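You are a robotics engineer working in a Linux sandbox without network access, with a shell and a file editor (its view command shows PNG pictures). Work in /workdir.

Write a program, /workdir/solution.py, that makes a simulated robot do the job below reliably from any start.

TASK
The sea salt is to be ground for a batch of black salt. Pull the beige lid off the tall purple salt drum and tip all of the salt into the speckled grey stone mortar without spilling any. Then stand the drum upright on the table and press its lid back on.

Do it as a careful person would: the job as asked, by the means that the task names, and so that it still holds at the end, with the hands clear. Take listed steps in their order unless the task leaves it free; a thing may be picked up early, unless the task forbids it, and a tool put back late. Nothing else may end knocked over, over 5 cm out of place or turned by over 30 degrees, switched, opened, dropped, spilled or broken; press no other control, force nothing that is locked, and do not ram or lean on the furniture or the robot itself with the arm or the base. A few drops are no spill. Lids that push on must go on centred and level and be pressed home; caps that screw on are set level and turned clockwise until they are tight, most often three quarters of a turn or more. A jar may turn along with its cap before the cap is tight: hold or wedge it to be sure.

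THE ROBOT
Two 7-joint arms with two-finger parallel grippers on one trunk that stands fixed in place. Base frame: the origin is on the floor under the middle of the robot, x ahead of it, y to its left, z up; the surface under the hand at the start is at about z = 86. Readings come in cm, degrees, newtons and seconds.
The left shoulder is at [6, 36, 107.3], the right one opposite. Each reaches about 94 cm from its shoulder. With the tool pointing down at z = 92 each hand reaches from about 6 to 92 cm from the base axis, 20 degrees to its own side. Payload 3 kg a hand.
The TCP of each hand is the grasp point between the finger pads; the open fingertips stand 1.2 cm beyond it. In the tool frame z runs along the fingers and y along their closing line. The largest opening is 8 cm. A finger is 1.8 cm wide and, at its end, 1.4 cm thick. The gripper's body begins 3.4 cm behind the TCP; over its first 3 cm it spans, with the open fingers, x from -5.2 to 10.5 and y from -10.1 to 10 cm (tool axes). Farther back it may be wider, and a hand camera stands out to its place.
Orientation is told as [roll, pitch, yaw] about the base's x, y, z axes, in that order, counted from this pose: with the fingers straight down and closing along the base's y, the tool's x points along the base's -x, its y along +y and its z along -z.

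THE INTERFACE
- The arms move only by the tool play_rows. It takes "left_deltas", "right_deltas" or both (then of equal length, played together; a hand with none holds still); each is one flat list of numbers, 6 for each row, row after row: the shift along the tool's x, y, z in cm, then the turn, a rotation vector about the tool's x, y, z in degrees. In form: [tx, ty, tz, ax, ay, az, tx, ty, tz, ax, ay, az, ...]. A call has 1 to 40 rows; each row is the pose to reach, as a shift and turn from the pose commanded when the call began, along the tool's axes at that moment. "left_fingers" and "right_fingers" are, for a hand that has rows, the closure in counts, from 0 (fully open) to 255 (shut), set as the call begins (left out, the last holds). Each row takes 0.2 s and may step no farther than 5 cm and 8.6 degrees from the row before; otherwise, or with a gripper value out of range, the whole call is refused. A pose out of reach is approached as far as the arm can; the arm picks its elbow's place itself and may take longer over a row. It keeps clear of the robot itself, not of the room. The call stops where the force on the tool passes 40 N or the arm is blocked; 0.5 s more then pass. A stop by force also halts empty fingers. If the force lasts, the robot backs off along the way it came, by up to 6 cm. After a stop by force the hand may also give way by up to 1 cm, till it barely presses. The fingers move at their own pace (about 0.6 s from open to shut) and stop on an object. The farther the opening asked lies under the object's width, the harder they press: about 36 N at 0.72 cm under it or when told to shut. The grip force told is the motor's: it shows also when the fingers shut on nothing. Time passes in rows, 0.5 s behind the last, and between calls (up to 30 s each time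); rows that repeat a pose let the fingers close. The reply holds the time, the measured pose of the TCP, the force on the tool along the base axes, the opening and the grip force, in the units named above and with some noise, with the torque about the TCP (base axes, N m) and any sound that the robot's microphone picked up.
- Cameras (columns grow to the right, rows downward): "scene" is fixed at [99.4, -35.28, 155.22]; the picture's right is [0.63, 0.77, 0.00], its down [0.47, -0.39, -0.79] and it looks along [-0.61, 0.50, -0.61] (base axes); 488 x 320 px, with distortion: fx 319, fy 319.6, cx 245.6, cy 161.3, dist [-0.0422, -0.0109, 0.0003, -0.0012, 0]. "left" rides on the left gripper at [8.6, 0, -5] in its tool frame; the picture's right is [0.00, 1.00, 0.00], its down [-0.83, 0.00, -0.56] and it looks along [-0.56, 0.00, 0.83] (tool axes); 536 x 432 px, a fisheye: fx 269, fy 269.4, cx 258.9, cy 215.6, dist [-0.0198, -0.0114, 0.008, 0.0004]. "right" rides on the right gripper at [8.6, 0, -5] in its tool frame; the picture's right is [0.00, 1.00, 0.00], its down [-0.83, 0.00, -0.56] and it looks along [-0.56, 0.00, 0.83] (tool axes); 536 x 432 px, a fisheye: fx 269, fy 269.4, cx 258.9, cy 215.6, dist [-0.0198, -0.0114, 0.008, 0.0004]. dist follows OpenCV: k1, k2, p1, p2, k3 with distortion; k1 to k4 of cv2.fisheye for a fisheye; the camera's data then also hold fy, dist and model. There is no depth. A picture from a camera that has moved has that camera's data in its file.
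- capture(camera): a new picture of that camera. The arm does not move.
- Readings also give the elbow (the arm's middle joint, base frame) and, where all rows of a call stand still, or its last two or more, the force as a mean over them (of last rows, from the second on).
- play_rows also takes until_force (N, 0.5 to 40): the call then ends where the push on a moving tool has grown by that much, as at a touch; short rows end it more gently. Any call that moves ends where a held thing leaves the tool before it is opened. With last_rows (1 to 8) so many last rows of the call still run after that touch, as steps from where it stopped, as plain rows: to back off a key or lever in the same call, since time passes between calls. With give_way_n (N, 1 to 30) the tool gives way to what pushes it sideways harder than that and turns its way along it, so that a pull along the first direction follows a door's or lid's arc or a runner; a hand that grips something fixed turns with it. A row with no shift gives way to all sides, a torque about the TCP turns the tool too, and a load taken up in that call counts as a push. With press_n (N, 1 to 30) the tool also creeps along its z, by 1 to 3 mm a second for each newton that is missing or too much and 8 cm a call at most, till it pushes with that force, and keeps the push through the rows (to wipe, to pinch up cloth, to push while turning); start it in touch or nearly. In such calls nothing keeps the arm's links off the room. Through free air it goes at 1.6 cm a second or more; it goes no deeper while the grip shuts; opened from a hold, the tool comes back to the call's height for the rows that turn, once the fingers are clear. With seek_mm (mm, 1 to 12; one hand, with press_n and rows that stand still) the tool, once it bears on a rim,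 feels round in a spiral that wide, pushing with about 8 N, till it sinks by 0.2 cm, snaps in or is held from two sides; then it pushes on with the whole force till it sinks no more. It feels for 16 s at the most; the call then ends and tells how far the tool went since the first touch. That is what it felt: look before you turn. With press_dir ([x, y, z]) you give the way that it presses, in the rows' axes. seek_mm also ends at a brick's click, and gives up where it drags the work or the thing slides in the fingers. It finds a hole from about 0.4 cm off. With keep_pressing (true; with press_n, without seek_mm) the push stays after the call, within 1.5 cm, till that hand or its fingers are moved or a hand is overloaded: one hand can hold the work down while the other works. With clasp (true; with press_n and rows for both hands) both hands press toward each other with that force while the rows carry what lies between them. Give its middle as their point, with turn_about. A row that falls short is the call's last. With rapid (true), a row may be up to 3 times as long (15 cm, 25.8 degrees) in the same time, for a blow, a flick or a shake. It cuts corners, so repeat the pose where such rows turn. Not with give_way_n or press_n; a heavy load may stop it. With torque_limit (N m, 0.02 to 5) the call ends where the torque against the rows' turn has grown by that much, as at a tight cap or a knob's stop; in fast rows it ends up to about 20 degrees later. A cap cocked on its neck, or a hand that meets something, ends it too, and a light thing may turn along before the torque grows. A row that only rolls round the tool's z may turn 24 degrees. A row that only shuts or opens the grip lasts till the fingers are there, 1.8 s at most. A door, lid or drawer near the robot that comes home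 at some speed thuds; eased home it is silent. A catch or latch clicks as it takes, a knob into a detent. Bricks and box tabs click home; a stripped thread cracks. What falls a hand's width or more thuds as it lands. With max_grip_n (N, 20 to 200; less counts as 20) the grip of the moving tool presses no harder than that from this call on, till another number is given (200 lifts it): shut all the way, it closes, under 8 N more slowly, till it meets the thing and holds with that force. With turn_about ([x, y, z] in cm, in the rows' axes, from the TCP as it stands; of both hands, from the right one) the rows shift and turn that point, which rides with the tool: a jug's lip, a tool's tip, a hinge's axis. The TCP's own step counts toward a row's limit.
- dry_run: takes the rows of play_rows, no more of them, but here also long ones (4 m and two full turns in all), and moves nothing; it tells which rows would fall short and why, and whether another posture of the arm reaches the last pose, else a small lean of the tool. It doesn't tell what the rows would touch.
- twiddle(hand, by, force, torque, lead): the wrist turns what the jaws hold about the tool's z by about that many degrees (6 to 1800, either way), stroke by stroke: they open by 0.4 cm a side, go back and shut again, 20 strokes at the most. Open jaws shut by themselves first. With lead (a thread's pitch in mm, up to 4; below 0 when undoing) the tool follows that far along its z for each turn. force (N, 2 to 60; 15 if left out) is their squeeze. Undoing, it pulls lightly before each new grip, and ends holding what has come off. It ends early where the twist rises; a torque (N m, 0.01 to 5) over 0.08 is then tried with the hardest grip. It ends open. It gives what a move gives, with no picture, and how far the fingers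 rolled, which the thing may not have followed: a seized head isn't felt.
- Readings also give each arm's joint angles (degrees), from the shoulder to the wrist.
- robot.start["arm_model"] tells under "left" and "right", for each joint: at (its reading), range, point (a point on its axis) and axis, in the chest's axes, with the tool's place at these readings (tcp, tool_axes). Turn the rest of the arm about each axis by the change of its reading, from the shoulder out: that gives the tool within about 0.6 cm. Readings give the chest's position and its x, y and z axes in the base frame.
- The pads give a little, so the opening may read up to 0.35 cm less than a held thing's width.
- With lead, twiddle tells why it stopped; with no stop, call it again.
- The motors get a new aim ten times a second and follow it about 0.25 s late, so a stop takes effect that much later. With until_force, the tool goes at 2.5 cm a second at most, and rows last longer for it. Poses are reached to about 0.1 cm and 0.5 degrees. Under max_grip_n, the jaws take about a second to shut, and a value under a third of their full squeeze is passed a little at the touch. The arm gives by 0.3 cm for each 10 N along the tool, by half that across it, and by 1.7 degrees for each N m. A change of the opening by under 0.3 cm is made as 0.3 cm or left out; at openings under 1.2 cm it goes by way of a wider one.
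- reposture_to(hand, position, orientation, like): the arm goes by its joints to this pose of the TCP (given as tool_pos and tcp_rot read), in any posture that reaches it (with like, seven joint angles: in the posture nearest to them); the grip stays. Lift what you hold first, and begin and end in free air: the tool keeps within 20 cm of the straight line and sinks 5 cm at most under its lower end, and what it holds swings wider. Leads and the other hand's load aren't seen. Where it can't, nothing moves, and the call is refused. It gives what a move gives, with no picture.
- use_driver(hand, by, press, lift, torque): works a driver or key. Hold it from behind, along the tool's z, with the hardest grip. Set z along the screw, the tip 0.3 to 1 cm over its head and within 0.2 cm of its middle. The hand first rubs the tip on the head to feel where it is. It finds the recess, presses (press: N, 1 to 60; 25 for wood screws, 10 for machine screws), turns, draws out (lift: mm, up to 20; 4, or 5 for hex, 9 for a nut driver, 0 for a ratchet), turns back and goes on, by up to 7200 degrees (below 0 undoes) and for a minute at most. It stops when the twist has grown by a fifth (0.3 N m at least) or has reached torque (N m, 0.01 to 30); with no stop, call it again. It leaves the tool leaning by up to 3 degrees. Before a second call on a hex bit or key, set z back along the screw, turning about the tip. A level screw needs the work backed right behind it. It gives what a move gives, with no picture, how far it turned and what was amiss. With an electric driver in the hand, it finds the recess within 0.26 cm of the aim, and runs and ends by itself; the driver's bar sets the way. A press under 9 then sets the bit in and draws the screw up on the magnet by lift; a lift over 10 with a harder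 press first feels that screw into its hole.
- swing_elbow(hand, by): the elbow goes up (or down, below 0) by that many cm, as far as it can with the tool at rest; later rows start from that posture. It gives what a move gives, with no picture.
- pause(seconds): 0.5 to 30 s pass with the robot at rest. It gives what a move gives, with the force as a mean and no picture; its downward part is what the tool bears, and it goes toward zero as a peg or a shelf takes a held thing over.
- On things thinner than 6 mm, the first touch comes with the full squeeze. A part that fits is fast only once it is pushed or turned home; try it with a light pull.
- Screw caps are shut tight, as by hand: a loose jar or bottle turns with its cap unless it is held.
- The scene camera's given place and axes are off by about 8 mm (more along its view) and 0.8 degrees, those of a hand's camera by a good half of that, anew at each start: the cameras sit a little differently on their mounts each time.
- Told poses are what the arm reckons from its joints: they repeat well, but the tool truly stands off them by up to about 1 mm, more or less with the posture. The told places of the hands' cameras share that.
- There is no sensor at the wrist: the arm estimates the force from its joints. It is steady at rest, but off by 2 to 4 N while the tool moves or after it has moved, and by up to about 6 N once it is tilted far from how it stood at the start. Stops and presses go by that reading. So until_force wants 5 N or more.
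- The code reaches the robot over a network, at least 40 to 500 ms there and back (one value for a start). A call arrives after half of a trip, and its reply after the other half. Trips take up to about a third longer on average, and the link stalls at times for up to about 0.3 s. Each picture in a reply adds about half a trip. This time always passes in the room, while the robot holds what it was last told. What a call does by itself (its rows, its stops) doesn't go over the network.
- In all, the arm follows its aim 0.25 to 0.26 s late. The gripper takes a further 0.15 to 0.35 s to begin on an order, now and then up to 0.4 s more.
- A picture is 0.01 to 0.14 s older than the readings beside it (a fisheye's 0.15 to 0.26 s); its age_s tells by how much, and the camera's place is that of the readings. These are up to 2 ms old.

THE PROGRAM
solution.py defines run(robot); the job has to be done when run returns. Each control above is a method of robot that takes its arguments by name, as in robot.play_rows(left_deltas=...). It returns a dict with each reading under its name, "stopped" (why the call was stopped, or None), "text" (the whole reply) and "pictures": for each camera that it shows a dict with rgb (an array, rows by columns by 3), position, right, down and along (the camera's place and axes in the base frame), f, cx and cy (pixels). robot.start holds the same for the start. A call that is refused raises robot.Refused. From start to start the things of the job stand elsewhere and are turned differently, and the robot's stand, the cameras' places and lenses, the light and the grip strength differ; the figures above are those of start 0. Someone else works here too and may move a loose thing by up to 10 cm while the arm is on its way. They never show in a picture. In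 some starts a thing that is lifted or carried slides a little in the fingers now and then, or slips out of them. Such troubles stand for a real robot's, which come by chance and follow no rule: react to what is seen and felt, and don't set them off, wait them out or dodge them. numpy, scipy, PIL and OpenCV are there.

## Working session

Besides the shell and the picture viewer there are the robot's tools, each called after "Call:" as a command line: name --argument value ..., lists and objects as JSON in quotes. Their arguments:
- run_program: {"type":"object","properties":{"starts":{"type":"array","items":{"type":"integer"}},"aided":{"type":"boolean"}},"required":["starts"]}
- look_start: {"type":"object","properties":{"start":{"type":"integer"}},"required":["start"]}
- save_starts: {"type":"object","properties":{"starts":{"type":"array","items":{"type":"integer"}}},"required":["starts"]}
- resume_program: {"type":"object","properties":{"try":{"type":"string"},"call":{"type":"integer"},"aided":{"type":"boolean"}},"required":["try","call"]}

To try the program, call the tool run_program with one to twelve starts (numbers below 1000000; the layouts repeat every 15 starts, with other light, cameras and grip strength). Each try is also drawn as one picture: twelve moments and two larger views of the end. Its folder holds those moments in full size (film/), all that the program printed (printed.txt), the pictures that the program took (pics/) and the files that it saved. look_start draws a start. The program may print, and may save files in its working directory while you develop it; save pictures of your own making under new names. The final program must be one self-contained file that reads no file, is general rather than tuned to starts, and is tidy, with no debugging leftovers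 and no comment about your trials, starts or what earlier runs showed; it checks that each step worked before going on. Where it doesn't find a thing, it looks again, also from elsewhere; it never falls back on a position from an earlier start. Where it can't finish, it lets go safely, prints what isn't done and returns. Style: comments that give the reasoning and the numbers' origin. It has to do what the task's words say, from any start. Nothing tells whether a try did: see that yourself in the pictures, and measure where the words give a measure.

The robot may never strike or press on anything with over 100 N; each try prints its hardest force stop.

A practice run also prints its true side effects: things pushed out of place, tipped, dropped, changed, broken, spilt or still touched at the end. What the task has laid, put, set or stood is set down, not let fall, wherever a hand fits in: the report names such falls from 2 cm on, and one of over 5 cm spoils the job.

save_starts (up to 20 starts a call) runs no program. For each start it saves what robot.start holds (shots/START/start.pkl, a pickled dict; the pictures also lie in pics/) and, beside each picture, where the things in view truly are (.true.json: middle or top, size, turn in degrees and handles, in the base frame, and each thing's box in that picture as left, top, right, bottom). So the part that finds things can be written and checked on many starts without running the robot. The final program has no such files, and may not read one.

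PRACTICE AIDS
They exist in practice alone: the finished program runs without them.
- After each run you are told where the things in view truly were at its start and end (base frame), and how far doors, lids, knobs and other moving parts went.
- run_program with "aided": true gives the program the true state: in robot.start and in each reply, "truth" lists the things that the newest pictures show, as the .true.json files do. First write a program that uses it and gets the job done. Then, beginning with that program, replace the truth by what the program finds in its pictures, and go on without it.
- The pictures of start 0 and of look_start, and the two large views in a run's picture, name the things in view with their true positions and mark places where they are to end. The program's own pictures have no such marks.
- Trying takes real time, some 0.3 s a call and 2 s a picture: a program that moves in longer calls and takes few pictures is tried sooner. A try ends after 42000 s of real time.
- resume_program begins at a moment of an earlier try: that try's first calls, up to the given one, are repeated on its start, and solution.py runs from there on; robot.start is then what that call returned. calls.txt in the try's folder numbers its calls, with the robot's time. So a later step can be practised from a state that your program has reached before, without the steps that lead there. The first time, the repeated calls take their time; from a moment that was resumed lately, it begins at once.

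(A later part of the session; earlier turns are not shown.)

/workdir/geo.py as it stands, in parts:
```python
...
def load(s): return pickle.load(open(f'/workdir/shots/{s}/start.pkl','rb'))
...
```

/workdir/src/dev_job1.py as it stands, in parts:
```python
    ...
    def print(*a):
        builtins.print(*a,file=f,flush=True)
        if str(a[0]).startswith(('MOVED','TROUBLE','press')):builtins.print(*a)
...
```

```bash
cd /workdir; ls; ls src runs; wc -l src/*; cat src/p1_head.py
```

```text
a1.py
a2.py
a3.py
e1.py
e2.py
e3.py
e4.py
geo.py
kin.py
lg.py
mont.py
ov.py
ov_left.png
ov_right.png
ov_scene.png
pics
runs
shots
solution.py
src
start0
t1.py
t2.py
v.png
v1.py
v2.py
v3.py
xlib.py
runs:
002_start0
003_start0
004_start9
005_start9
006_start0
006_start4
007_start1
007_start10
007_start11
007_start12
007_start13
007_start14
007_start2
007_start3
007_start5
007_start6
007_start7
007_start8

src:
dev_job1.py
p1_head.py
p2_arm.py
p3_plan.py
p5_robot.py
   82 src/dev_job1.py
  109 src/p1_head.py
  185 src/p2_arm.py
  210 src/p3_plan.py
   97 src/p5_robot.py
  683 total
"""Pull the lid off the salt drum, tip the salt into the mortar, and shut the drum again.

The left hand holds the drum from the side and pours; the right hand takes the lid from
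the opposite side and keeps it until it goes back on.  Every move near the table is first
tried on a model of the arm, against a map of the table made from this start's pictures.
Lengths are in cm, angles in degrees, forces in N, all in the base frame unless said.
"""
import warnings
from collections import namedtuple

import cv2
import numpy as np
from scipy import ndimage
from scipy.optimize import least_squares
from scipy.spatial.transform import Rotation

# Sizes of the things of the job, as measured on them.
TABLE_Z = 86.0
DRUM_RADIUS, DRUM_HEIGHT = 3.3, 13.6
LID_RADIUS = 3.5
LID_MIDDLE = 13.6          # of the lid's rim, over the drum's foot, when it is home
LID_TOP = 13.9
MORTAR_RADIUS, MORTAR_HEIGHT = 6.5, 9.0

UP = np.array([0.0, 0.0, 1.0])
OPEN, SHUT = 0, 255


class Trouble(Exception):
    """The job can't go on; the message says why."""


# ---------------------------------------------------------------------------- poses

# A place p and axes R (as columns); both may carry leading axes for many poses at once.
Pose = namedtuple("Pose", "p R")
TOOL_AT_REST = np.diag([-1.0, 1.0, -1.0])   # the tool's axes at roll = pitch = yaw = 0


def about_z(angle):
    c, s = np.cos(np.radians(angle)), np.sin(np.radians(angle))
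    R = np.zeros(np.shape(angle) + (3, 3))
    R[..., 0, 0], R[..., 0, 1], R[..., 1, 0], R[..., 1, 1], R[..., 2, 2] = c, -s, s, c, 1
    return R


def about_y(angle):
    c, s = np.cos(np.radians(angle)), np.sin(np.radians(angle))
    R = np.zeros(np.shape(angle) + (3, 3))
    R[..., 0, 0], R[..., 0, 2], R[..., 2, 0], R[..., 2, 2], R[..., 1, 1] = c, s, -s, c, 1
    return R


def inverse(R):
    return np.swapaxes(R, -1, -2)


def turned(R, v):
    return (R @ np.asarray(v, float)[..., None])[..., 0]


def to_turn(R):
    """Rotation vector, in degrees."""
    return Rotation.from_matrix(R).as_rotvec(degrees=True)


def from_turn(turn):
    return Rotation.from_rotvec(turn, degrees=True).as_matrix()


def aim(heading, dip=0.0):
    """Tool axes with the fingers along a heading, dipped below level, and the camera on top."""
    return about_z(heading) @ about_y(np.asarray(dip) + 90.0) @ about_z(180.0)


def heading_of(R):
    """The heading that aim() was given: the closing line stays level, so it tells."""
    return np.degrees(np.arctan2(R[..., 0, 1], -R[..., 1, 1]))


def level(heading):
    return about_z(heading)[..., 0]


def on_table(xy, height=0.0):
    xy = np.asarray(xy, float)[..., :2]
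    return np.concatenate([xy, np.zeros_like(xy[..., :1])], -1) + np.multiply.outer(TABLE_Z + np.asarray(height), UP)


def shifted(pose, by):
    return Pose(pose.p + by, pose.R)


def pick(pose, index):
    return Pose(pose.p[index], pose.R[index])


def way(*corners, step=3.0, turn=6.0):
    """Poses along straight legs from the first corner (left out) to the last."""
    poses = []
    for a, b in zip(corners, corners[1:]):
        rotation = to_turn(b.R @ inverse(a.R))
        count = max(1, int(np.ceil(max(np.linalg.norm(b.p - a.p, axis=-1).max() / step,
                                       np.linalg.norm(rotation, axis=-1).max() / turn))))
        poses += [Pose(a.p + (b.p - a.p) * share, from_turn(rotation * share) @ a.R)
                  for share in np.arange(1, count + 1) / count]
    return poses
```

```bash
cd /workdir; cat src/p2_arm.py src/p3_plan.py
```

```text
# ---------------------------------------------------------------------------- the arms

# The right arm, with the link lengths and ranges of robot.start["arm_model"].  The left
# arm at the same joint readings is its mirror image.
SHOULDER = np.array([6.0, -36.0, 107.3])
UPPER_ARM = np.array([8.25, 0.0, 31.6])
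FOREARM = np.array([-8.25, 0.0, 38.4])
WRIST_TO_TCP = np.array([-8.8, 0.0, 20.7])
JOINT_LOW = np.array([-164.0, -99, -164, 6, -164, -33, -209])
JOINT_HIGH = np.array([164.0, 99, 164, 174, 164, 179, 119])
STRETCHED = np.degrees(np.arctan2(8.25, 31.6) + np.arctan2(8.25, 38.4))   # elbow, at full reach
MIRROR = np.array([1.0, -1.0, 1.0])

# Balls that cover the arm: joint (from 0), place in that joint's frame, radius.  The hand's
# follow the outline given for the gripper; the others are fitted to pictures of the arm.
BALLS = np.array(
    [(1, 0, 0, 12, 6.5), (2, 0, 0, 20, 6.5), (2, 4, 0, 26, 6.5),                      # upper arm
     (3, 0, 0, 0, 6.5), (3, 0, 5, 0, 5.7), (3, 0, -5, 0, 5.7),                        # elbow
     (3, -8.25, 0, 8, 6), (3, -8.25, 0, 14, 5.8), (4, 0, 0, -21, 5.7),                # forearm
     (4, 0, 4.5, -16, 4.6), (4, 0, 7.5, -11, 3.8), (4, 0, 8.5, -6, 4),
     (4, 0, 8.2, 0, 5), (4, 0, 3, 0, 5), (4, 0, -0.8, 0, 5), (5, -4, 0, -1, 4.6),     # wrist
     (5, -8.8, 0, -4, 4.7), (5, -8.8, 0, 1, 4.7), (5, -8.8, 0, 5.5, 4.7),
     (6, 0, 0, -13, 4.5), (6, 0, -5, -12.3, 3.6), (6, 0, -7.5, -12.3, 2.8),           # flange
     (6, 0, 7, -11.5, 1.8),
     (6, -4, 0, -6.7, 2.2), (6, 9.3, 0, -6.5, 1.9), (6, 6, 0, -8.3, 1)]               # cameras
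    + [(6, 0, y, -5.5, 2.4) for y in np.linspace(-8, 8, 7)]                           # gripper
    + [(6, 0, y, -8.3, 3.1) for y in np.linspace(-7.4, 7.4, 6)]
    + [(6, 0, y, z, 1.5) for y, z in ((4.7, 0), (-4.7, 0), (5.6, -2), (-5.6, -2))])   # fingers
BALL_RADII = BALLS[:, 4]


def as_right(hand, pose):
    """Mirrors a pose of the left hand into one of the right hand, and back."""
    return Pose(pose.p * MIRROR, pose.R * np.outer(MIRROR, MIRROR)) if hand == "left" else pose


def joint_frames(q):
    """Origins and axes of the right arm's seven joints; the last origin is the TCP."""
    q = np.asarray(q, float)
    axes = [about_z(q[..., 0])]
    for k in range(1, 7):
        axes.append(axes[-1] @ (about_y if k % 2 else about_z)(q[..., k]))
    elbow = SHOULDER + axes[2] @ UPPER_ARM
    wrist = elbow + axes[3] @ FOREARM
    shoulder = np.broadcast_to(SHOULDER, elbow.shape)
    origins = [shoulder, shoulder, shoulder, elbow, wrist, wrist, wrist + axes[5] @ WRIST_TO_TCP]
    return np.stack(origins, -2), np.stack(axes, -3)


def tool_pose(hand, q):
    origins, axes = joint_frames(q)
    return as_right(hand, Pose(origins[..., 6, :], axes[..., 6, :, :]))


def arm_balls(hand, q):
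    origins, axes = joint_frames(q)
    joint = BALLS[:, 0].astype(int)
    centres = origins[..., joint, :] + turned(axes[..., joint, :, :], BALLS[:, 1:4])
    return centres * MIRROR if hand == "left" else centres


def joint_room(q):
    """Degrees left to the nearest joint limit, or to an all but stretched elbow."""
    return np.minimum(np.minimum(q - JOINT_LOW, JOINT_HIGH - q).min(-1), q[..., 3] - STRETCHED)


def postures(hand, pose, spacing=4.0):
    """All postures that reach a pose, with the last joint sampled at this spacing."""
    pose = as_right(hand, pose)
    q7 = np.arange(JOINT_LOW[6] + spacing / 2, JOINT_HIGH[6], spacing)
    R6 = pose.R @ about_z(-q7)
    wrist = pose.p - SHOULDER - R6 @ WRIST_TO_TCP
    # The wrist's distance fixes the elbow; its direction, seen from the forearm and from
    # the hand, fixes joints 5 and 6; the shoulder makes up the rest.
    a, b = np.linalg.norm(UPPER_ARM), np.linalg.norm(FOREARM)
    bend = ((wrist ** 2).sum(-1) - a * a - b * b) / (2 * a * b)
    q4 = np.degrees(np.arccos(np.clip(bend, -1, 1))) + STRETCHED
    from_arm, from_hand = about_y(-q4) @ UPPER_ARM + FOREARM, turned(inverse(R6), wrist)
    sine = -from_hand[:, 1] / from_arm[:, 0]
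    exists = (np.abs(bend) < 1) & (np.abs(sine) <= 1)
    roll = np.degrees(np.arcsin(np.clip(sine, -1, 1)))
    found = []
    for q5 in (roll, (360 - roll) % 360 - 180):
        q6 = np.degrees(np.arctan2(from_arm[:, 0] * np.cos(np.radians(q5)), from_arm[:, 2])
                        - np.arctan2(from_hand[:, 0], from_hand[:, 2]))
        q6 = (q6 + 100) % 360 - 100
        R3 = R6 @ about_y(-q6) @ about_z(-q5) @ about_y(-q4)
        for sign in (1, -1):
            q1 = np.degrees(np.arctan2(sign * R3[:, 1, 2], sign * R3[:, 0, 2]))
            q2 = sign * np.degrees(np.arccos(np.clip(R3[:, 2, 2], -1, 1)))
            q3 = np.degrees(np.arctan2(sign * R3[:, 2, 1], -sign * R3[:, 2, 0]))
            found.append(np.c_[q1, q2, q3, q4, q5, q6, q7][exists])
    found = np.vstack(found)
    # Postures with the shoulder or the upper arm turned backwards are long to get into.
    return found[(joint_room(found) > 0) & (np.abs(found[:, 0]) < 100) & (np.abs(found[:, 2]) < 110)]


def follow(hand, q, poses):
    """The postures that play_rows goes through: it takes the least joint motion each time.

    q holds one first posture for each candidate; gives (candidate, pose, joint) and how
    far each candidate stays off its poses.
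    """
    q, path, miss = np.array(q, float), [], np.zeros(len(q))
    for pose in poses:
        goal = as_right(hand, pose)
        for share in (0.5, 1.0, 1.0):
            origins, axes = joint_frames(q)
            spin = np.stack([axes[:, k, :, 1 if k % 2 else 2] for k in range(7)], 1)
            jacobian_t = np.concatenate([np.cross(spin, origins[:, 6:] - origins) / 100, spin], -1)
            error = np.concatenate([(goal.p - origins[:, 6]) / 100,
                                    np.radians(to_turn(goal.R @ inverse(axes[:, 6])))], -1)
            damped = inverse(jacobian_t) @ jacobian_t + 1e-6 * np.eye(6)
            q = q + share * np.degrees((jacobian_t @ np.linalg.solve(damped, error[..., None]))[..., 0])
        miss = np.maximum(miss, 100 * np.linalg.norm(error, axis=-1))
        path.append(q)
    return np.stack(path, 1), miss


# ---------------------------------------------------------------------------- clearance

# The part of the room that is mapped, in cells of 1 cm: all that the hands can get near.
MAP_X, MAP_Y, MAP_Z = np.arange(25.0, 116), np.arange(-60.0, 81), TABLE_Z + np.arange(0.0, 45)


class Room:
    """Distances to the table, the mapped clutter, upright cylinders and the other arm."""

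    def __init__(self, clutter, cylinders=(), other_arm=None):
        self.clutter, self.cylinders, self.other_arm = clutter, cylinders, other_arm

    def gap(self, centres, radii, table=True):
        """Least clearance of balls; their last axis is taken together."""
        cell = np.moveaxis(centres - [MAP_X[0], MAP_Y[0], MAP_Z[0]], -1, 0)
        gap = ndimage.map_coordinates(self.clutter, cell, order=1, mode="constant", cval=50.0)
        if table:
            gap = np.minimum(gap, centres[..., 2] - TABLE_Z)
        for xy, radius, height in self.cylinders:
            beside = np.linalg.norm(centres[..., :2] - xy, axis=-1) - radius
            above = centres[..., 2] - TABLE_Z - height
            gap = np.minimum(gap, np.hypot(np.maximum(beside, 0), np.maximum(above, 0))
                             + np.minimum(np.maximum(beside, above), 0))
        if self.other_arm is not None:
            squares = (centres ** 2).sum(-1)
            for centre, radius in zip(self.other_arm, BALL_RADII):
                gap = np.minimum(gap, np.sqrt(np.abs(squares - 2 * centres @ centre + centre @ centre)) - radius)
        return (gap - radii).min(-1)


def drum_outline(grip):
    """Points on the drum's foot, waist and mouth, in the frame of the hand that has it."""
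    ring = DRUM_RADIUS * level(np.arange(0, 360, 30))
    points = np.vstack([ring + UP * height for height in np.linspace(0, DRUM_HEIGHT, 5)])
    return grip.p + points @ grip.R.T


# A move is acceptable from the least figures on, and no better beyond the ample ones.
# 0.7 cm is over twice the error of a place seen from near by, and the balls are generous.
LEAST_GAP, AMPLE_GAP = 0.7, 1.8
LEAST_JOINT_ROOM, AMPLE_JOINT_ROOM = 5.0, 20.0
LARGEST_JOINT_STEP = 18.0      # in one row; more means that the arm is near a singularity


def rate(hand, q, poses, room, load=None):
    """Merit (0 to 1, or -inf) of going through poses from each posture, and the last postures.

    load holds points on a held thing, in the tool's frame, for all or for each candidate.
    """
    path, miss = follow(hand, q, poses)
    steps = np.abs(np.diff(np.concatenate([np.asarray(q)[:, None], path], 1), axis=1)).max((1, 2))
    joints = joint_room(path).min(1)
    sound = (miss < 0.5) & (steps < LARGEST_JOINT_STEP) & (joints > LEAST_JOINT_ROOM)
    gap = np.zeros(len(path))
    for part in np.array_split(np.flatnonzero(sound), 1 + sound.sum() // 200):
        if len(part):
            gap[part] = room.gap(arm_balls(hand, path[part]), BALL_RADII).min(1)
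        if len(part) and load is not None:
            tool = tool_pose(hand, path[part])
            held = np.broadcast_to(load, (len(path),) + load.shape[-2:])[part, None]
            points = tool.p[:, :, None] + held @ inverse(tool.R)
            gap[part] = np.minimum(gap[part], room.gap(points, 0.0, table=False).min(1))
    merit = np.minimum(gap / AMPLE_GAP, 1) * (0.5 + 0.5 * np.minimum(joints / AMPLE_JOINT_ROOM, 1))
    return np.where(sound & (gap > LEAST_GAP), merit, -np.inf), path[:, -1]


# ---------------------------------------------------------------------------- planning

def grip_of(dip, height, depth):
    """The drum's foot and axes in the frame of a hand that has it at this dip and height.

    depth is how far the drum's axis lies beyond the TCP.
    """
    R = aim(0.0, dip)
    return Pose(R.T @ (depth * R[:, 2] - height * UP), R.T)


def holding(grip, foot, axes):
    """The tool pose that puts the held drum's foot there, with these axes."""
    R = axes @ inverse(grip.R)
    return Pose(foot - turned(R, grip.p), R)


# The pads reach from 0.55 behind the TCP to 1.15 beyond it, and the palm is 3.4 behind it.
# With the axis 0.45 beyond the TCP the drum is on the pads and 0.55 clear of the palm; a dip
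# brings the palm's edge nearer, so it is slight.  At 8 cm the wrist clears the table by 3.
SIDE_GRIPS = [grip_of(0, 8.0, 0.45), grip_of(0, 9.3, 0.45), grip_of(8, 8.0, 0.6), grip_of(8, 9.3, 0.6)]
# Grips at the top, as deep as the palm allows: only to fetch the drum out of a tight place.
TOP_GRIPS = [grip_of(90, 11.4, 0.3), grip_of(70, 11.8, 0.3), grip_of(50, 13.3, 0.3), grip_of(30, 13.3, 0.3)]
STAND_OFF = 3.0        # from here the open fingers pass the lid with over 1 cm to either side
HOVER = 14.0           # over the grip: the whole hand is above the lid and sees the drum
CARRY_LIFTS = (2.0, MORTAR_HEIGHT + 2.5)     # just off the table, or over the mortar

LID_DIP = 55.0         # the lid hand leans away from the other hand's camera, and its own looks down
LID_PULL = 3.0         # the two arms give by about 1.8 cm before 25 N are reached
LID_AWAY = 10.0        # back from the drum, so that the lid hand's camera looks into it

POUR_LOOK, POUR_SLOW, POUR_END = 60.0, 85.0, 140.0    # tilts; salt lies at rest up to 25 degrees
LIP_OVER_RIM = 1.5
LIP_SHORT = 2.0        # of the mortar's middle: the grains fly on by about that much
LIP_SHORT_TO_LOOK = 8.0     # the drum hides nothing of the mortar from there


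def grasp_corners(grasp):
    """Hover, stand-off and grasp pose."""
    near = shifted(grasp, -STAND_OFF * grasp.R[..., 2])
    return shifted(near, HOVER * UP), near, grasp


def lid_pose(xy, heading):
    """The right hand on the seated lid.  It faces the left hand, so both centre the drum alike."""
    R = aim(heading + 180.0, LID_DIP)
    return Pose(on_table(xy, LID_MIDDLE) - 0.3 * R[..., 2], R)    # the pads' middle is 0.3 beyond the TCP


def lid_corners(seated):
    """From the seated lid up, and back out of the other hand's way."""
    off = shifted(seated, LID_PULL * UP)
    away = shifted(off, -LID_AWAY * level(heading_of(seated.R)))
    return seated, off, away, shifted(away, 12.0 * UP - 6.0 * level(heading_of(seated.R)))


def pour_pose(grip, mortar, heading, skew, tilt, short=LIP_SHORT):
    """The left hand with the drum tipped toward heading + skew, all of it above the mortar's rim."""
    toward = level(heading + skew)
    tip = from_turn(np.cross(UP, toward) * tilt)
    height = MORTAR_HEIGHT + LIP_OVER_RIM + DRUM_HEIGHT * max(np.cos(np.radians(tilt)), 0.0)
    lip = on_table(mortar, height) - short * toward
    return holding(grip, lip - turned(tip, DRUM_HEIGHT * UP + DRUM_RADIUS * toward), tip @ about_z(heading))


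def pour_approach(grip, mortar, heading, skew):
    """From upright before the mortar to the tilt at which the hand's camera sees it."""
    return [pour_pose(grip, mortar, heading, skew, tilt, LIP_SHORT_TO_LOOK)
            for tilt in np.arange(0.0, POUR_LOOK + 1, 5.0)]


def pour_tipping(grip, mortar, heading, skew, spacing=5.0):
    """On from there: the lip is in its place before the salt can begin to run."""
    return [pour_pose(grip, mortar, heading, skew, tilt,
                      np.interp(tilt, (POUR_LOOK, POUR_LOOK + 15), (LIP_SHORT_TO_LOOK, LIP_SHORT)))
            for tilt in np.arange(POUR_LOOK + spacing, POUR_END + spacing / 2, spacing)]


def plan_pour(q, grip, mortar, room, headings=np.arange(-110.0, -29, 10), skews=(-45.0, -30.0, -15.0, 0.0)):
    """Merit, heading and skew of the best pour from a posture with the drum on the table.

    The drum tips away from the hand, which so stays above it and clear of the mortar.
    """
    heading, skew = (a.ravel() for a in np.meshgrid(headings, skews))
    now = tool_pose("left", np.tile(q, (len(heading), 1)))
    approach = pour_approach(grip, mortar, heading, skew)
    poses = way(now, shifted(now, CARRY_LIFTS[1] * UP), approach[0], step=4.0) + approach[1:]
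    merit, _ = rate("left", np.tile(q, (len(heading), 1)), poses + pour_tipping(grip, mortar, heading, skew), room)
    best = np.argmax(merit - 1e-3 * np.abs(heading - heading_of(now.R)) - 1e-3 * np.abs(skew + 25))
    return merit[best], heading[best], skew[best]


def plan_lid(xy, heading, room):
    """Merit of the right hand's way to the lid, and its posture at the start of that way."""
    corners = lid_corners(lid_pose(xy, heading))
    q = postures("right", corners[0], spacing=8.0)
    if not len(q):
        return -np.inf, None
    merit, ends = rate("right", q, way(*corners, step=4.0), room)
    best = np.argmax(merit - 1e-3 * np.abs(ends[:, 2]))     # of equals, the one with the elbow on top
    return merit[best], ends[best]


def work_places(drum, mortar, room, is_table, count=5):
    """Places (x, y, heading) to open and shut the drum at, with room for both hands; best first.

    Headings round -65 put the forearm along the closing line, so that its roll does the pour.
    """
    spots = np.array([drum] + [(x, y) for x in np.arange(46.0, 74, 3) for y in np.arange(-14.0, 35, 3)])
    spots = spots[is_table(spots) & (room.gap(on_table(spots, 3.0)[:, None], DRUM_RADIUS, table=False) > 2.0)]
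    options = []
    for xy in spots:
        for heading in (-80.0, -65.0, -50.0):
            corners = grasp_corners(holding(SIDE_GRIPS[0], on_table(xy), about_z(heading)))
            q = postures("left", corners[2], spacing=12.0)
            q = q[(joint_room(q) > AMPLE_JOINT_ROOM) & (q[:, 4] > 0)]
            if len(q):
                balls = arm_balls("left", q[np.argmin(np.abs(q[:, 2]))])
                gap = min(room.gap(balls + corner.p - corners[2].p, BALL_RADII, table=False) for corner in corners[1:])
                # Room counts most; then short ways for the open and for the shut drum.
                cost = (8 * max(4.0 - gap, 0) + 0.3 * np.linalg.norm(xy - mortar)
                        + 0.3 * np.linalg.norm(xy - drum) + 0.1 * abs(heading + 65) + 0.5 * max(xy[0] - 64, 0))
                if gap > 1.5:
                    options.append((cost, *xy, heading))
    places = []
    for _, x, y, heading in sorted(options):
        if all(np.hypot(x - p[0], y - p[1]) > 7 for p in places) and plan_lid((x, y), heading, room)[0] > 0.7:
            places.append((x, y, heading))
            if len(places) == count:
                break
    return np.array(places).reshape(-1, 3)


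def carry_corners(start, goal, lift):
    lift = np.multiply.outer(lift, UP)
    return start, shifted(start, lift), shifted(goal, lift), goal


Carry = namedtuple("Carry", "merit which place heading lift")


def plan_carry(hand, q, grips, places, mortar, room, to_keep):
    """The best way to take the drum, upright, to a work place, from any of several holds.

    With to_keep the same hold must also serve for the lid and the pour; without, the drum is
    let go there, and the hand may keep its heading.  Gives None where there is no way.
    """
    which, spot, lift, swing = (a.ravel() for a in np.meshgrid(
        np.arange(len(q)), np.arange(len(places)), CARRY_LIFTS, (0.0,) if to_keep else (-25.0, 0.0, 25.0)))
    if not len(which):
        return None
    grip = pick(grips, which)
    start = tool_pose(hand, q[which])
    heading = places[spot, 2] if to_keep else heading_of(start.R) + swing
    goal = holding(grip, on_table(places[spot]), about_z(heading))
    load = np.array([drum_outline(pick(grips, k)) for k in range(len(q))])[which]
    merit, ends = rate(hand, q[which], way(*carry_corners(start, goal, lift), step=4.0), room, load)
    merit = merit - 0.03 * spot - 0.005 * lift
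    for k in np.argsort(-merit)[:12]:
        if merit[k] == -np.inf:
            break
        leaves = rate(hand, ends[k:k + 1], way(*grasp_corners(pick(goal, k))[::-1]), room)[0][0] > 0
        if leaves and (not to_keep or plan_pour(ends[k], pick(grip, k), mortar, room)[0] > 0.6):
            return Carry(merit[k], which[k], places[spot[k], :2], heading[k], lift[k])
    return None


Grasp = namedtuple("Grasp", "hand grip heading hover_posture to_keep")


def grasps(hand, grip_list, drum, room, count=40):
    """The best few ways to take the drum: merits, grips, headings, postures at and over it."""
    style, heading, q = [], [], []
    for k, grip in enumerate(grip_list):
        for angle in np.arange(-180.0, 180, 5 if grip_list is SIDE_GRIPS else 15):
            found = postures(hand, holding(grip, on_table(drum), about_z(angle)), spacing=6.0)
            found = found[joint_room(found) > LEAST_JOINT_ROOM]
            if len(found):
                gap = np.minimum(room.gap(arm_balls(hand, found), BALL_RADII), AMPLE_GAP)
                order = np.argsort(-gap - 0.02 * np.minimum(joint_room(found), 30) + 0.002 * np.abs(found[:, 2]))
                for i in order[gap[order] > LEAST_GAP][:6:2]:
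                    style, heading, q = style + [k], heading + [angle], q + [found[i]]
    if not q:
        return None
    style, heading, q = np.array(style), np.array(heading), np.array(q)
    grips = pick(Pose(*(np.array(part) for part in zip(*grip_list))), style)
    merit, hover = rate(hand, q, way(*grasp_corners(tool_pose(hand, q))[::-1], step=2.0), room)
    merit = merit - 0.04 * style       # the grips are listed best first
    return merit, grips, heading, q, hover


def plan_grasp(drum, mortar, places, rooms):
    """How to take the drum: if it can be done, with the hold that serves for the whole job."""
    for hand, grip_list, to_keep in (("left", SIDE_GRIPS, True), ("left", TOP_GRIPS, False), ("left", SIDE_GRIPS, False),
                                     ("right", TOP_GRIPS, False), ("right", SIDE_GRIPS, False)):
        found = grasps(hand, grip_list, drum, rooms[hand])
        if found is None:
            continue
        merit, grips, heading, q, hover = found
        if to_keep:
            merit = np.where(q[:, 4] > 0, merit - 1e-3 * np.abs(heading + 65), -np.inf)   # the pour's wrist
        order = [k for k in np.argsort(-merit) if merit[k] > 0][:60]
        for batch in (order[i:i + 10] for i in range(0, len(order), 10)):
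            carry = plan_carry(hand, q[batch], pick(grips, batch), places, mortar, rooms[hand], to_keep)
            if carry is not None and carry.merit > 0.2:
                k = batch[carry.which]
                return Grasp(hand, pick(grips, k), heading[k], hover[k], to_keep)
    return None
```

```bash
cd /workdir; cat src/p5_robot.py src/dev_job1.py; cat geo.py mont.py lg.py; nproc; free -g
```

```text
# ---------------------------------------------------------------------------- the robot

class Stopped(Trouble):
    """A move ended before its last row."""


def other(hand):
    return "right" if hand == "left" else "left"


class Body:
    """The robot's controls in terms of poses in the base frame, and its newest readings."""

    def __init__(self, robot):
        self.robot, self.now, self.heard = robot, robot.start, ""
        # Rows count from the commanded pose, which no reading tells, so it is kept here.
        self.commanded = {hand: self.pose(hand) for hand in ("left", "right")}

    def pose(self, hand):
        turn = Rotation.from_euler("xyz", self.now[f"{hand}_tcp_rot"], degrees=True)
        return Pose(np.array(self.now[f"{hand}_tool_pos"]), turn.as_matrix() @ TOOL_AT_REST)

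    def joints(self, hand):
        return np.array(self.now[f"{hand}_joint angles"])

    def force(self, hand):
        return np.array(self.now[f"{hand}_contact_force"])

    def opening(self, hand):
        return self.now[f"{hand}_finger_gap"]

    def note(self, reply):
        self.now = reply
        self.heard += "".join(line for line in reply["text"].splitlines() if line.startswith("heard"))

    def play(self, hand, poses, fingers=None, **options):
        """Goes through the poses.  With until_force a stop is an answer (True), else a fault."""
        for first in range(0, len(poses), 40):
            base, rows = self.commanded[hand], poses[first:first + 40]
            options[f"{hand}_deltas"] = [float(value) for pose in rows for value in
                                         (*(base.R.T @ (pose.p - base.p)), *to_turn(base.R.T @ pose.R))]
            if fingers is not None:
                options[f"{hand}_fingers"] = fingers
            self.note(self.robot.play_rows(**options))
            why = self.now["stopped"] or ("out of reach" if "out of reach" in self.now["text"] else None)
            self.commanded[hand] = self.pose(hand) if why else rows[-1]
            if why and "until_force" in options and "as was asked" in why:
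                return True
            if why:
                raise Stopped(f"the {hand} hand's move ended early: {why}")
        return False

    def move(self, hand, *corners, step=3.0, turn=6.0, **options):
        return self.play(hand, way(self.commanded[hand], *corners, step=step, turn=turn), **options)

    def set_fingers(self, hand, closure, **options):
        # Six rows: up to 0.75 s till the gripper begins; a further 0.5 s follow each call.
        self.play(hand, [self.commanded[hand]] * 6, closure, **options)

    def swing(self, hand, goal, room):
        """Goes by the joints to a posture, over a way that is clear on the model."""
        start = self.joints(hand)
        share = np.linspace(0, 1, 41)[:, None]
        # Leaning the shoulder back half way there raises the hand over what is in between.
        ways = [start + (goal - start) * share - np.sin(np.pi * share) * [0, back, 0, 0, 0, 0, 0] for back in (0, 12, 24, 40)]
        gaps = [room.gap(arm_balls(hand, q), BALL_RADII) if joint_room(q).min() > 0 else np.zeros(1) for q in ways]
        best = int(np.argmax([min(gap[4:-4].min(initial=gap.min() + 2), 5.0) for gap in gaps]))
        if gaps[best].min() < LEAST_GAP:
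            raise Trouble(f"there is no clear way for the {hand} arm")
        # In legs of 40 degrees at most, the arm can't stray far from the way that was checked.
        legs = int(np.ceil(np.abs(np.diff(ways[best], axis=0)).max() + 1e-6))
        for q in ways[best][np.linspace(0, 40, legs + 1).round().astype(int)[1:]]:
            pose = tool_pose(hand, q)
            with warnings.catch_warnings():
                warnings.simplefilter("ignore")     # a level hand is at the pole of these angles
                angles = Rotation.from_matrix(pose.R @ TOOL_AT_REST).as_euler("xyz", degrees=True)
            self.note(self.robot.reposture_to(hand=hand, position=pose.p.tolist(),
                                              orientation=angles.tolist(), like=q.tolist()))
            self.commanded[hand] = self.pose(hand) if self.now["stopped"] else pose
            if self.now["stopped"]:
                raise Stopped(f"the {hand} arm's swing ended early: {self.now['stopped']}")

    def swing_to(self, hand, pose, room):
        """The same, to the roomy posture for a pose that is nearest to the present one."""
        q = postures(hand, pose)
        if not len(q):
            raise Trouble(f"the {hand} hand can't reach {pose.p.round()}")
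        cost = np.linalg.norm(q - self.joints(hand), axis=1) + 10 * np.maximum(AMPLE_JOINT_ROOM - joint_room(q), 0)
        self.swing(hand, q[np.argmin(cost)], room)

    def pause(self, seconds):
        self.note(self.robot.pause(seconds=seconds))

    def picture(self, camera):
        return self.robot.capture(camera=camera)["pictures"][camera]


import pickle
def true_obs(th):
    o=np.array(th['oak table']['top'][:2])-[71.2,-13.6]
    obs=[(79.6,-27.5,10,106),(96.5,15.4,2.7,99.5),(92.7,25.2,4.5,90),(94.5,31,3,93.5),(95.3,4,2.6,87),(94.2,-21.9,5.5,95),(75,-18,3,88),(85,-14,2,88)]
    return [(x+o[0],y+o[1],r,t) for x,y,r,t in obs]
def true_clutter(th):
    X,Y=np.meshgrid(MAP_X,MAP_Y,indexing='ij');H=np.zeros_like(X)
    for x,y,r,t in true_obs(th): H=np.maximum(H,(np.hypot(X-x,Y-y)<r+.5)*(t-86+.5))
    return ndimage.distance_transform_edt(~(MAP_Z-86<H[...,None]))-.5
SURVEY={"left":[Pose(np.array([64.,24,124]),aim(-65,55))],"right":[Pose(np.array([62.,-10,126]),aim(90,55)),Pose(np.array([48.,-26,126]),aim(55,30))]}
def run(robot):
    import builtins;f=open('detail.txt','w');last={}
    def print(*a):
        builtins.print(*a,file=f,flush=True)
        if str(a[0]).startswith(('MOVED','TROUBLE','press')):builtins.print(*a)
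    np.set_printoptions(precision=1,suppress=True,linewidth=200)
    b=Body(robot);th={t['name']:t for t in robot.start['truth']};log=[('start',dict(robot.start),dict(th))]
    cl=true_clutter(th);tx=th['oak table']['top'][0]
    def look(cam,tag):
        r=robot.capture(camera=cam);old=dict(th);th.update({t['name']:t for t in r.get('truth',[])})
        log.append((tag,{**b.now,'pictures':r['pictures']},{t['name']:t for t in r.get('truth',[])}))
        for n,t in th.items():
            if 'centre' in t and n in old and 'salt' not in n and np.linalg.norm(np.subtract(t['centre'],old[n]['centre']))>.3: print('MOVED',tag,n,old[n]['centre'],t['centre'])
        return {t['name'] for t in r.get('truth',[])}
    def rel(hand,name,tag,seen):
        if name not in seen:print(tag,name,'not seen');return
        p=b.pose(hand);t=th[name];v=p.R.T@(np.array(t['centre'])-p.p)
        if 'gripped' not in tag and np.linalg.norm(v-last[name])>.22:builtins.print('SLID',tag,name,v-last[name],t['tilt'])
        last[name]=v;print(tag,'t',b.now['t'],name,t['centre'],'in hand',p.R.T@(np.array(t['centre'])-p.p),'tilt',t['tilt'],'gap',b.opening(hand),b.now[hand+'_grasp_force'],b.heard);b.heard=''
    drum=lambda:np.array(th['salt drum']['centre'][:2]);mortar=lambda:np.array(th['mortar']['centre'][:2])
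    def room(hand,withdrum=False): return Room(cl,[(mortar(),6.5,9)]+[(drum(),3.5,14)]*withdrum,arm_balls(other(hand),b.joints(other(hand))))
    try:
        D0=drum()
        b.move('left',Pose(np.array([55.,35,128]),TOOL_AT_REST))
        for h in('right','left'):
            for p in SURVEY[h]: b.swing_to(h,p,room(h,1));look(h,'survey')
        look('scene','survey')
        for attempt in range(5):
            D=drum()
            if np.linalg.norm(D-D0)>.3 and attempt==0:print('MOVED drum in survey',D0,D)
            bare=Room(cl,[(mortar(),6.5,9)])
            places=work_places(D,mortar(),bare,lambda p:p[:,0]>tx-42+8)
            g=plan_grasp(D,mortar(),places,{'left':room('left'),'right':room('right')})
            h=g.hand;print('grasp',h,g.heading,g.to_keep,g.hover_posture);M=mortar()
            c=grasp_corners(holding(g.grip,on_table(D),about_z(g.heading)))
            b.swing(h,g.hover_posture,room(h,1));print('  got',b.joints(h));look(h,'hover');look('scene','hover')
            if np.linalg.norm(drum()-D)>.3 or np.linalg.norm(mortar()-M)>.3: print('MOVED at hover',D,drum());continue
            b.move(h,c[1]);look(h,'near')
            if np.linalg.norm(drum()-D)>.3: print('MOVED at near',D,drum());b.move(h,c[0]);continue
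            b.move(h,c[2],step=1);b.set_fingers(h,SHUT);rel(h,'salt drum','gripped',look(h,'gripped'))
            ca=plan_carry(h,b.joints(h)[None],pick(g.grip,None),places,mortar(),room(h),g.to_keep)
            goal=holding(g.grip,on_table(ca.place),about_z(ca.heading));cc=carry_corners(c[2],goal,ca.lift);print('carry',ca)
            b.move(h,cc[1],cc[2],step=2);rel(h,'salt drum','carried',look(h,'carried'))
            b.move(h,shifted(goal,1.2*UP));b.move(h,shifted(goal,-UP),step=.3,until_force=6);print('  down',b.pose(h).p-goal.p)
            rel(h,'salt drum','stood',look(h,'stood'))
            if g.to_keep:break
            b.set_fingers(h,OPEN);b.move(h,*grasp_corners(goal)[1::-1]);look(h,'released');D0=drum()
        seat=lid_pose(ca.place,ca.heading);lc=lid_corners(seat);m,q=plan_lid(ca.place,ca.heading,Room(cl,[(mortar(),6.5,9)]))
        b.swing('right',q,room('right',1));look('right','lid_high');b.move('right',lc[2],lc[1]);look('right','lid_over');b.move('right',seat,step=1)
        b.set_fingers('right',SHUT);rel('right','salt drum lid','lid gripped',look('right','lid_gripped'))
        b.move('right',lc[1],step=.3);rel('right','salt drum lid','lid off',look('right','lid_off'));rel('left','salt drum','lid off',look('left','lid_off'))
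        b.move('right',lc[2]);look('right','full');look('left','open');b.move('right',lc[3]);rel('right','salt drum lid','lid away',look('right','lid_away'))
        m,hd,sk=plan_pour(b.joints('left'),g.grip,mortar(),room('left'));print('pour',m,hd,sk)
        M=mortar();ap=pour_approach(g.grip,M,hd,sk);up=shifted(goal,CARRY_LIFTS[1]*UP)
        b.move('left',up,*ap,step=2);rel('left','salt drum','pour look',look('left','pour_look'))
        M=mortar();tp=pour_tipping(g.grip,M,hd,sk,1.0)
        b.move('left',*tp[2:25:2],step=1.5);look('left','pour85');b.move('left',*tp[25:]);b.pause(1.5);rel('left','salt drum','poured',look('left','poured'));look('scene','poured')
        b.move('left',*tp[::-5],ap[-1]);look('left','after_pour');b.move('left',*ap[::-1],up);rel('left','salt drum','back',look('left','back'))
        b.move('left',shifted(goal,1.2*UP));b.move('left',shifted(goal,-UP),step=.3,until_force=6);print('  down',b.pose('left').p-goal.p)
        rel('left','salt drum','stood',look('left','stood2'))
        b.move('right',lc[2]);look('right','empty');b.move('right',lc[1],shifted(seat,1.5*UP));rel('right','salt drum lid','lid over',look('right','lid_back'));look('left','lid_back')
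        for k in range(12):
            b.move('right',shifted(seat,(.3-.25*k)*UP),step=.3)
            if 'snap' in b.heard or b.force('right')[2]>30:break
        print('press',b.force('right'),b.pose('right').p-seat.p,b.heard)
        b.move('right',seat);b.set_fingers('right',OPEN);b.move('right',*lc[1:]);look('left','shut')
        b.set_fingers('left',OPEN);b.move('left',*grasp_corners(goal)[1::-1]);look('left','end');print('end',th['salt drum'],th['salt drum lid'])
    except Trouble as e:
        print('TROUBLE',e,'t',b.now['t'],b.now['left_tool_pos'],b.now['right_tool_pos'],b.heard)
        for c in('left','right','scene'):look(c,'trouble')
        print(th['salt drum'],th['salt drum lid'])
    finally: pickle.dump(log,open('log.pkl','wb'))
import numpy as np,cv2,pickle,json
from scipy.spatial.transform import Rotation as Ro
R0=np.diag([-1.,1,-1])
def rpy2R(r): return Ro.from_euler('xyz',r,degrees=True).as_matrix()@R0
def R2rpy(R): return Ro.from_matrix(R@R0.T).as_euler('xyz',degrees=True)
def project(cam,P):
    P=np.atleast_2d(np.asarray(P,float))-np.asarray(cam['position'])
    x,y,z=P@np.asarray(cam['right']),P@np.asarray(cam['down']),P@np.asarray(cam['along'])
    k=cam['dist']
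    if cam['model']=='fisheye':
        r=np.hypot(x,y)+1e-12; t=np.arctan2(r,z); td=t*(1+k[0]*t**2+k[1]*t**4+k[2]*t**6+k[3]*t**8)
        a,b=x/r*td,y/r*td
    else:
        a,b=x/z,y/z; r2=a*a+b*b; s=1+k[0]*r2+k[1]*r2**2+k[4]*r2**3
        a,b=a*s+2*k[2]*a*b+k[3]*(r2+2*a*a),b*s+k[2]*(r2+2*b*b)+2*k[3]*a*b
    return np.c_[cam['f']*a+cam['cx'],cam['fy']*b+cam['cy']]
def load(s): return pickle.load(open(f'/workdir/shots/{s}/start.pkl','rb'))
def truth(s):
    th={}
    for c in ['scene','left','right']:
        for t in json.load(open(f'/workdir/shots/{s}/pics/000_{c}.true.json'))['things']: th[t['name']]=t
    return th
import sys,cv2,numpy as np
def mont(files,cols,out='v.png',w=536):
    ims=[]
    for f in files:
        im=cv2.imread(f);h=int(w*432/536);o=np.zeros((h,w,3),np.uint8);k=min(w/im.shape[1],h/im.shape[0]);im=cv2.resize(im,None,fx=k,fy=k,interpolation=cv2.INTER_AREA if k<1 else cv2.INTER_CUBIC)[:h,:w]
        o[:im.shape[0],:im.shape[1]]=im;cv2.putText(o,'/'.join(f.split('/')[-3::2])[:-4],(2,14),0,.45,(0,0,255),1);ims.append(o)
    while len(ims)%cols:ims.append(ims[0]*0)
    cv2.imwrite(out,np.vstack([np.hstack(ims[i:i+cols]) for i in range(0,len(ims),cols)]))
if __name__=='__main__': mont(sys.argv[3:],int(sys.argv[1]),w=int(sys.argv[2]))
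import pickle,sys,cv2,numpy as np
def logm(run,tags,cols=4,w=480,out='v.png'):
    ims=[]
    for tag,r,th in pickle.load(open(f'/workdir/runs/{run}/log.pkl','rb')):
        if tag in tags:
            for c,p in r['pictures'].items():
                im=p['rgb'][...,::-1].copy();h=int(w*432/536);o=np.zeros((h,w,3),np.uint8);k=min(w/im.shape[1],h/im.shape[0]);im=cv2.resize(im,None,fx=k,fy=k,interpolation=cv2.INTER_AREA)[:h,:w]
                o[:im.shape[0],:im.shape[1]]=im;cv2.putText(o,f'{tag} {c}',(2,14),0,.5,(0,0,255),1);ims.append(o)
    while len(ims)%cols:ims.append(ims[0]*0)
    cv2.imwrite(out,np.vstack([np.hstack(ims[i:i+cols]) for i in range(0,len(ims),cols)]))
if __name__=='__main__': logm(sys.argv[1],sys.argv[4:],int(sys.argv[2]),int(sys.argv[3]))
2
               total        used        free      shared  buff/cache   available
Mem:               3           0           3           0           0           3
Swap:              0           0           0
```

```bash
cd /workdir; python3 lg.py 007_start3 3 536 start survey hover near; python3 - <<'E'
import pickle
L=pickle.load(open('/workdir/runs/007_start3/log.pkl','rb'))
for t in L[0][2].values(): print(t)
print([ (l[0],list(l[1]['pictures'])) for l in L])
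E
```

```text
{'name': 'salt drum', 'centre': [71.8, 0.1, 92.8], 'size': [6.6, 6.6, 13.6], 'yaw': 82.0, 'tilt': 0, 'foot_top_z': [86.0, 99.6]}
{'name': 'mortar', 'centre': [44.0, 6.3, 90.5], 'size': [13.0, 12.7, 9.0], 'yaw': 0.0, 'tilt': 0, 'foot_top_z': [86.0, 95.0]}
{'name': 'oak table', 'top': [71.2, -8.6, 86.0], 'size': [174.0, 84.0], 'yaw': -89.0}
{'name': 'cauldron lid', 'centre': [79.6, -22.5, 104.0], 'size': [15.6, 15.6, 4.0], 'yaw': -78.0, 'tilt': 0, 'foot_top_z': [102.1, 106.0], 'handles': [[79.6, -22.5, 105.5]]}
{'name': 'cauldron handle', 'centre': [75.5, -18.8, 99.3], 'handles': [[73.1, -16.6, 98.5]], 'moves': 'turns', 'axis': [0.67, 0.74, 0.0], 'pivot': [79.6, -22.5, 100.6], 'now': -0.0, 'shut_open': [0.0, 207.0]}
{'name': 'iron cauldron', 'centre': [79.6, -22.5, 94.3], 'size': [19.3, 18.0, 16.6], 'yaw': -132.0, 'tilt': 0, 'foot_top_z': [86.0, 102.6]}
{'name': 'salt drum lid', 'centre': [71.8, 0.1, 99.6], 'size': [7.1, 6.9, 0.7], 'yaw': 82.0, 'tilt': 0, 'foot_top_z': [99.2, 99.9]}
[('start', ['scene', 'right', 'left']), ('survey', ['right']), ('survey', ['right']), ('survey', ['left']), ('survey', ['scene']), ('hover', ['left']), ('hover', ['scene']), ('near', ['left']), ('gripped', ['left']), ('carried', ['left']), ('stood', ['left']), ('lid_high', ['right']), ('lid_over', ['right']), ('lid_gripped', ['right']), ('lid_off', ['right']), ('lid_off', ['left']), ('full', ['right']), ('open', ['left']), ('lid_away', ['right']), ('pour_look', ['left']), ('pour85', ['left']), ('poured', ['left']), ('poured', ['scene']), ('after_pour', ['left']), ('back', ['left']), ('stood2', ['left']), ('empty', ['right']), ('lid_back', ['right']), ('lid_back', ['left']), ('shut', ['left']), ('end', ['left'])]
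```

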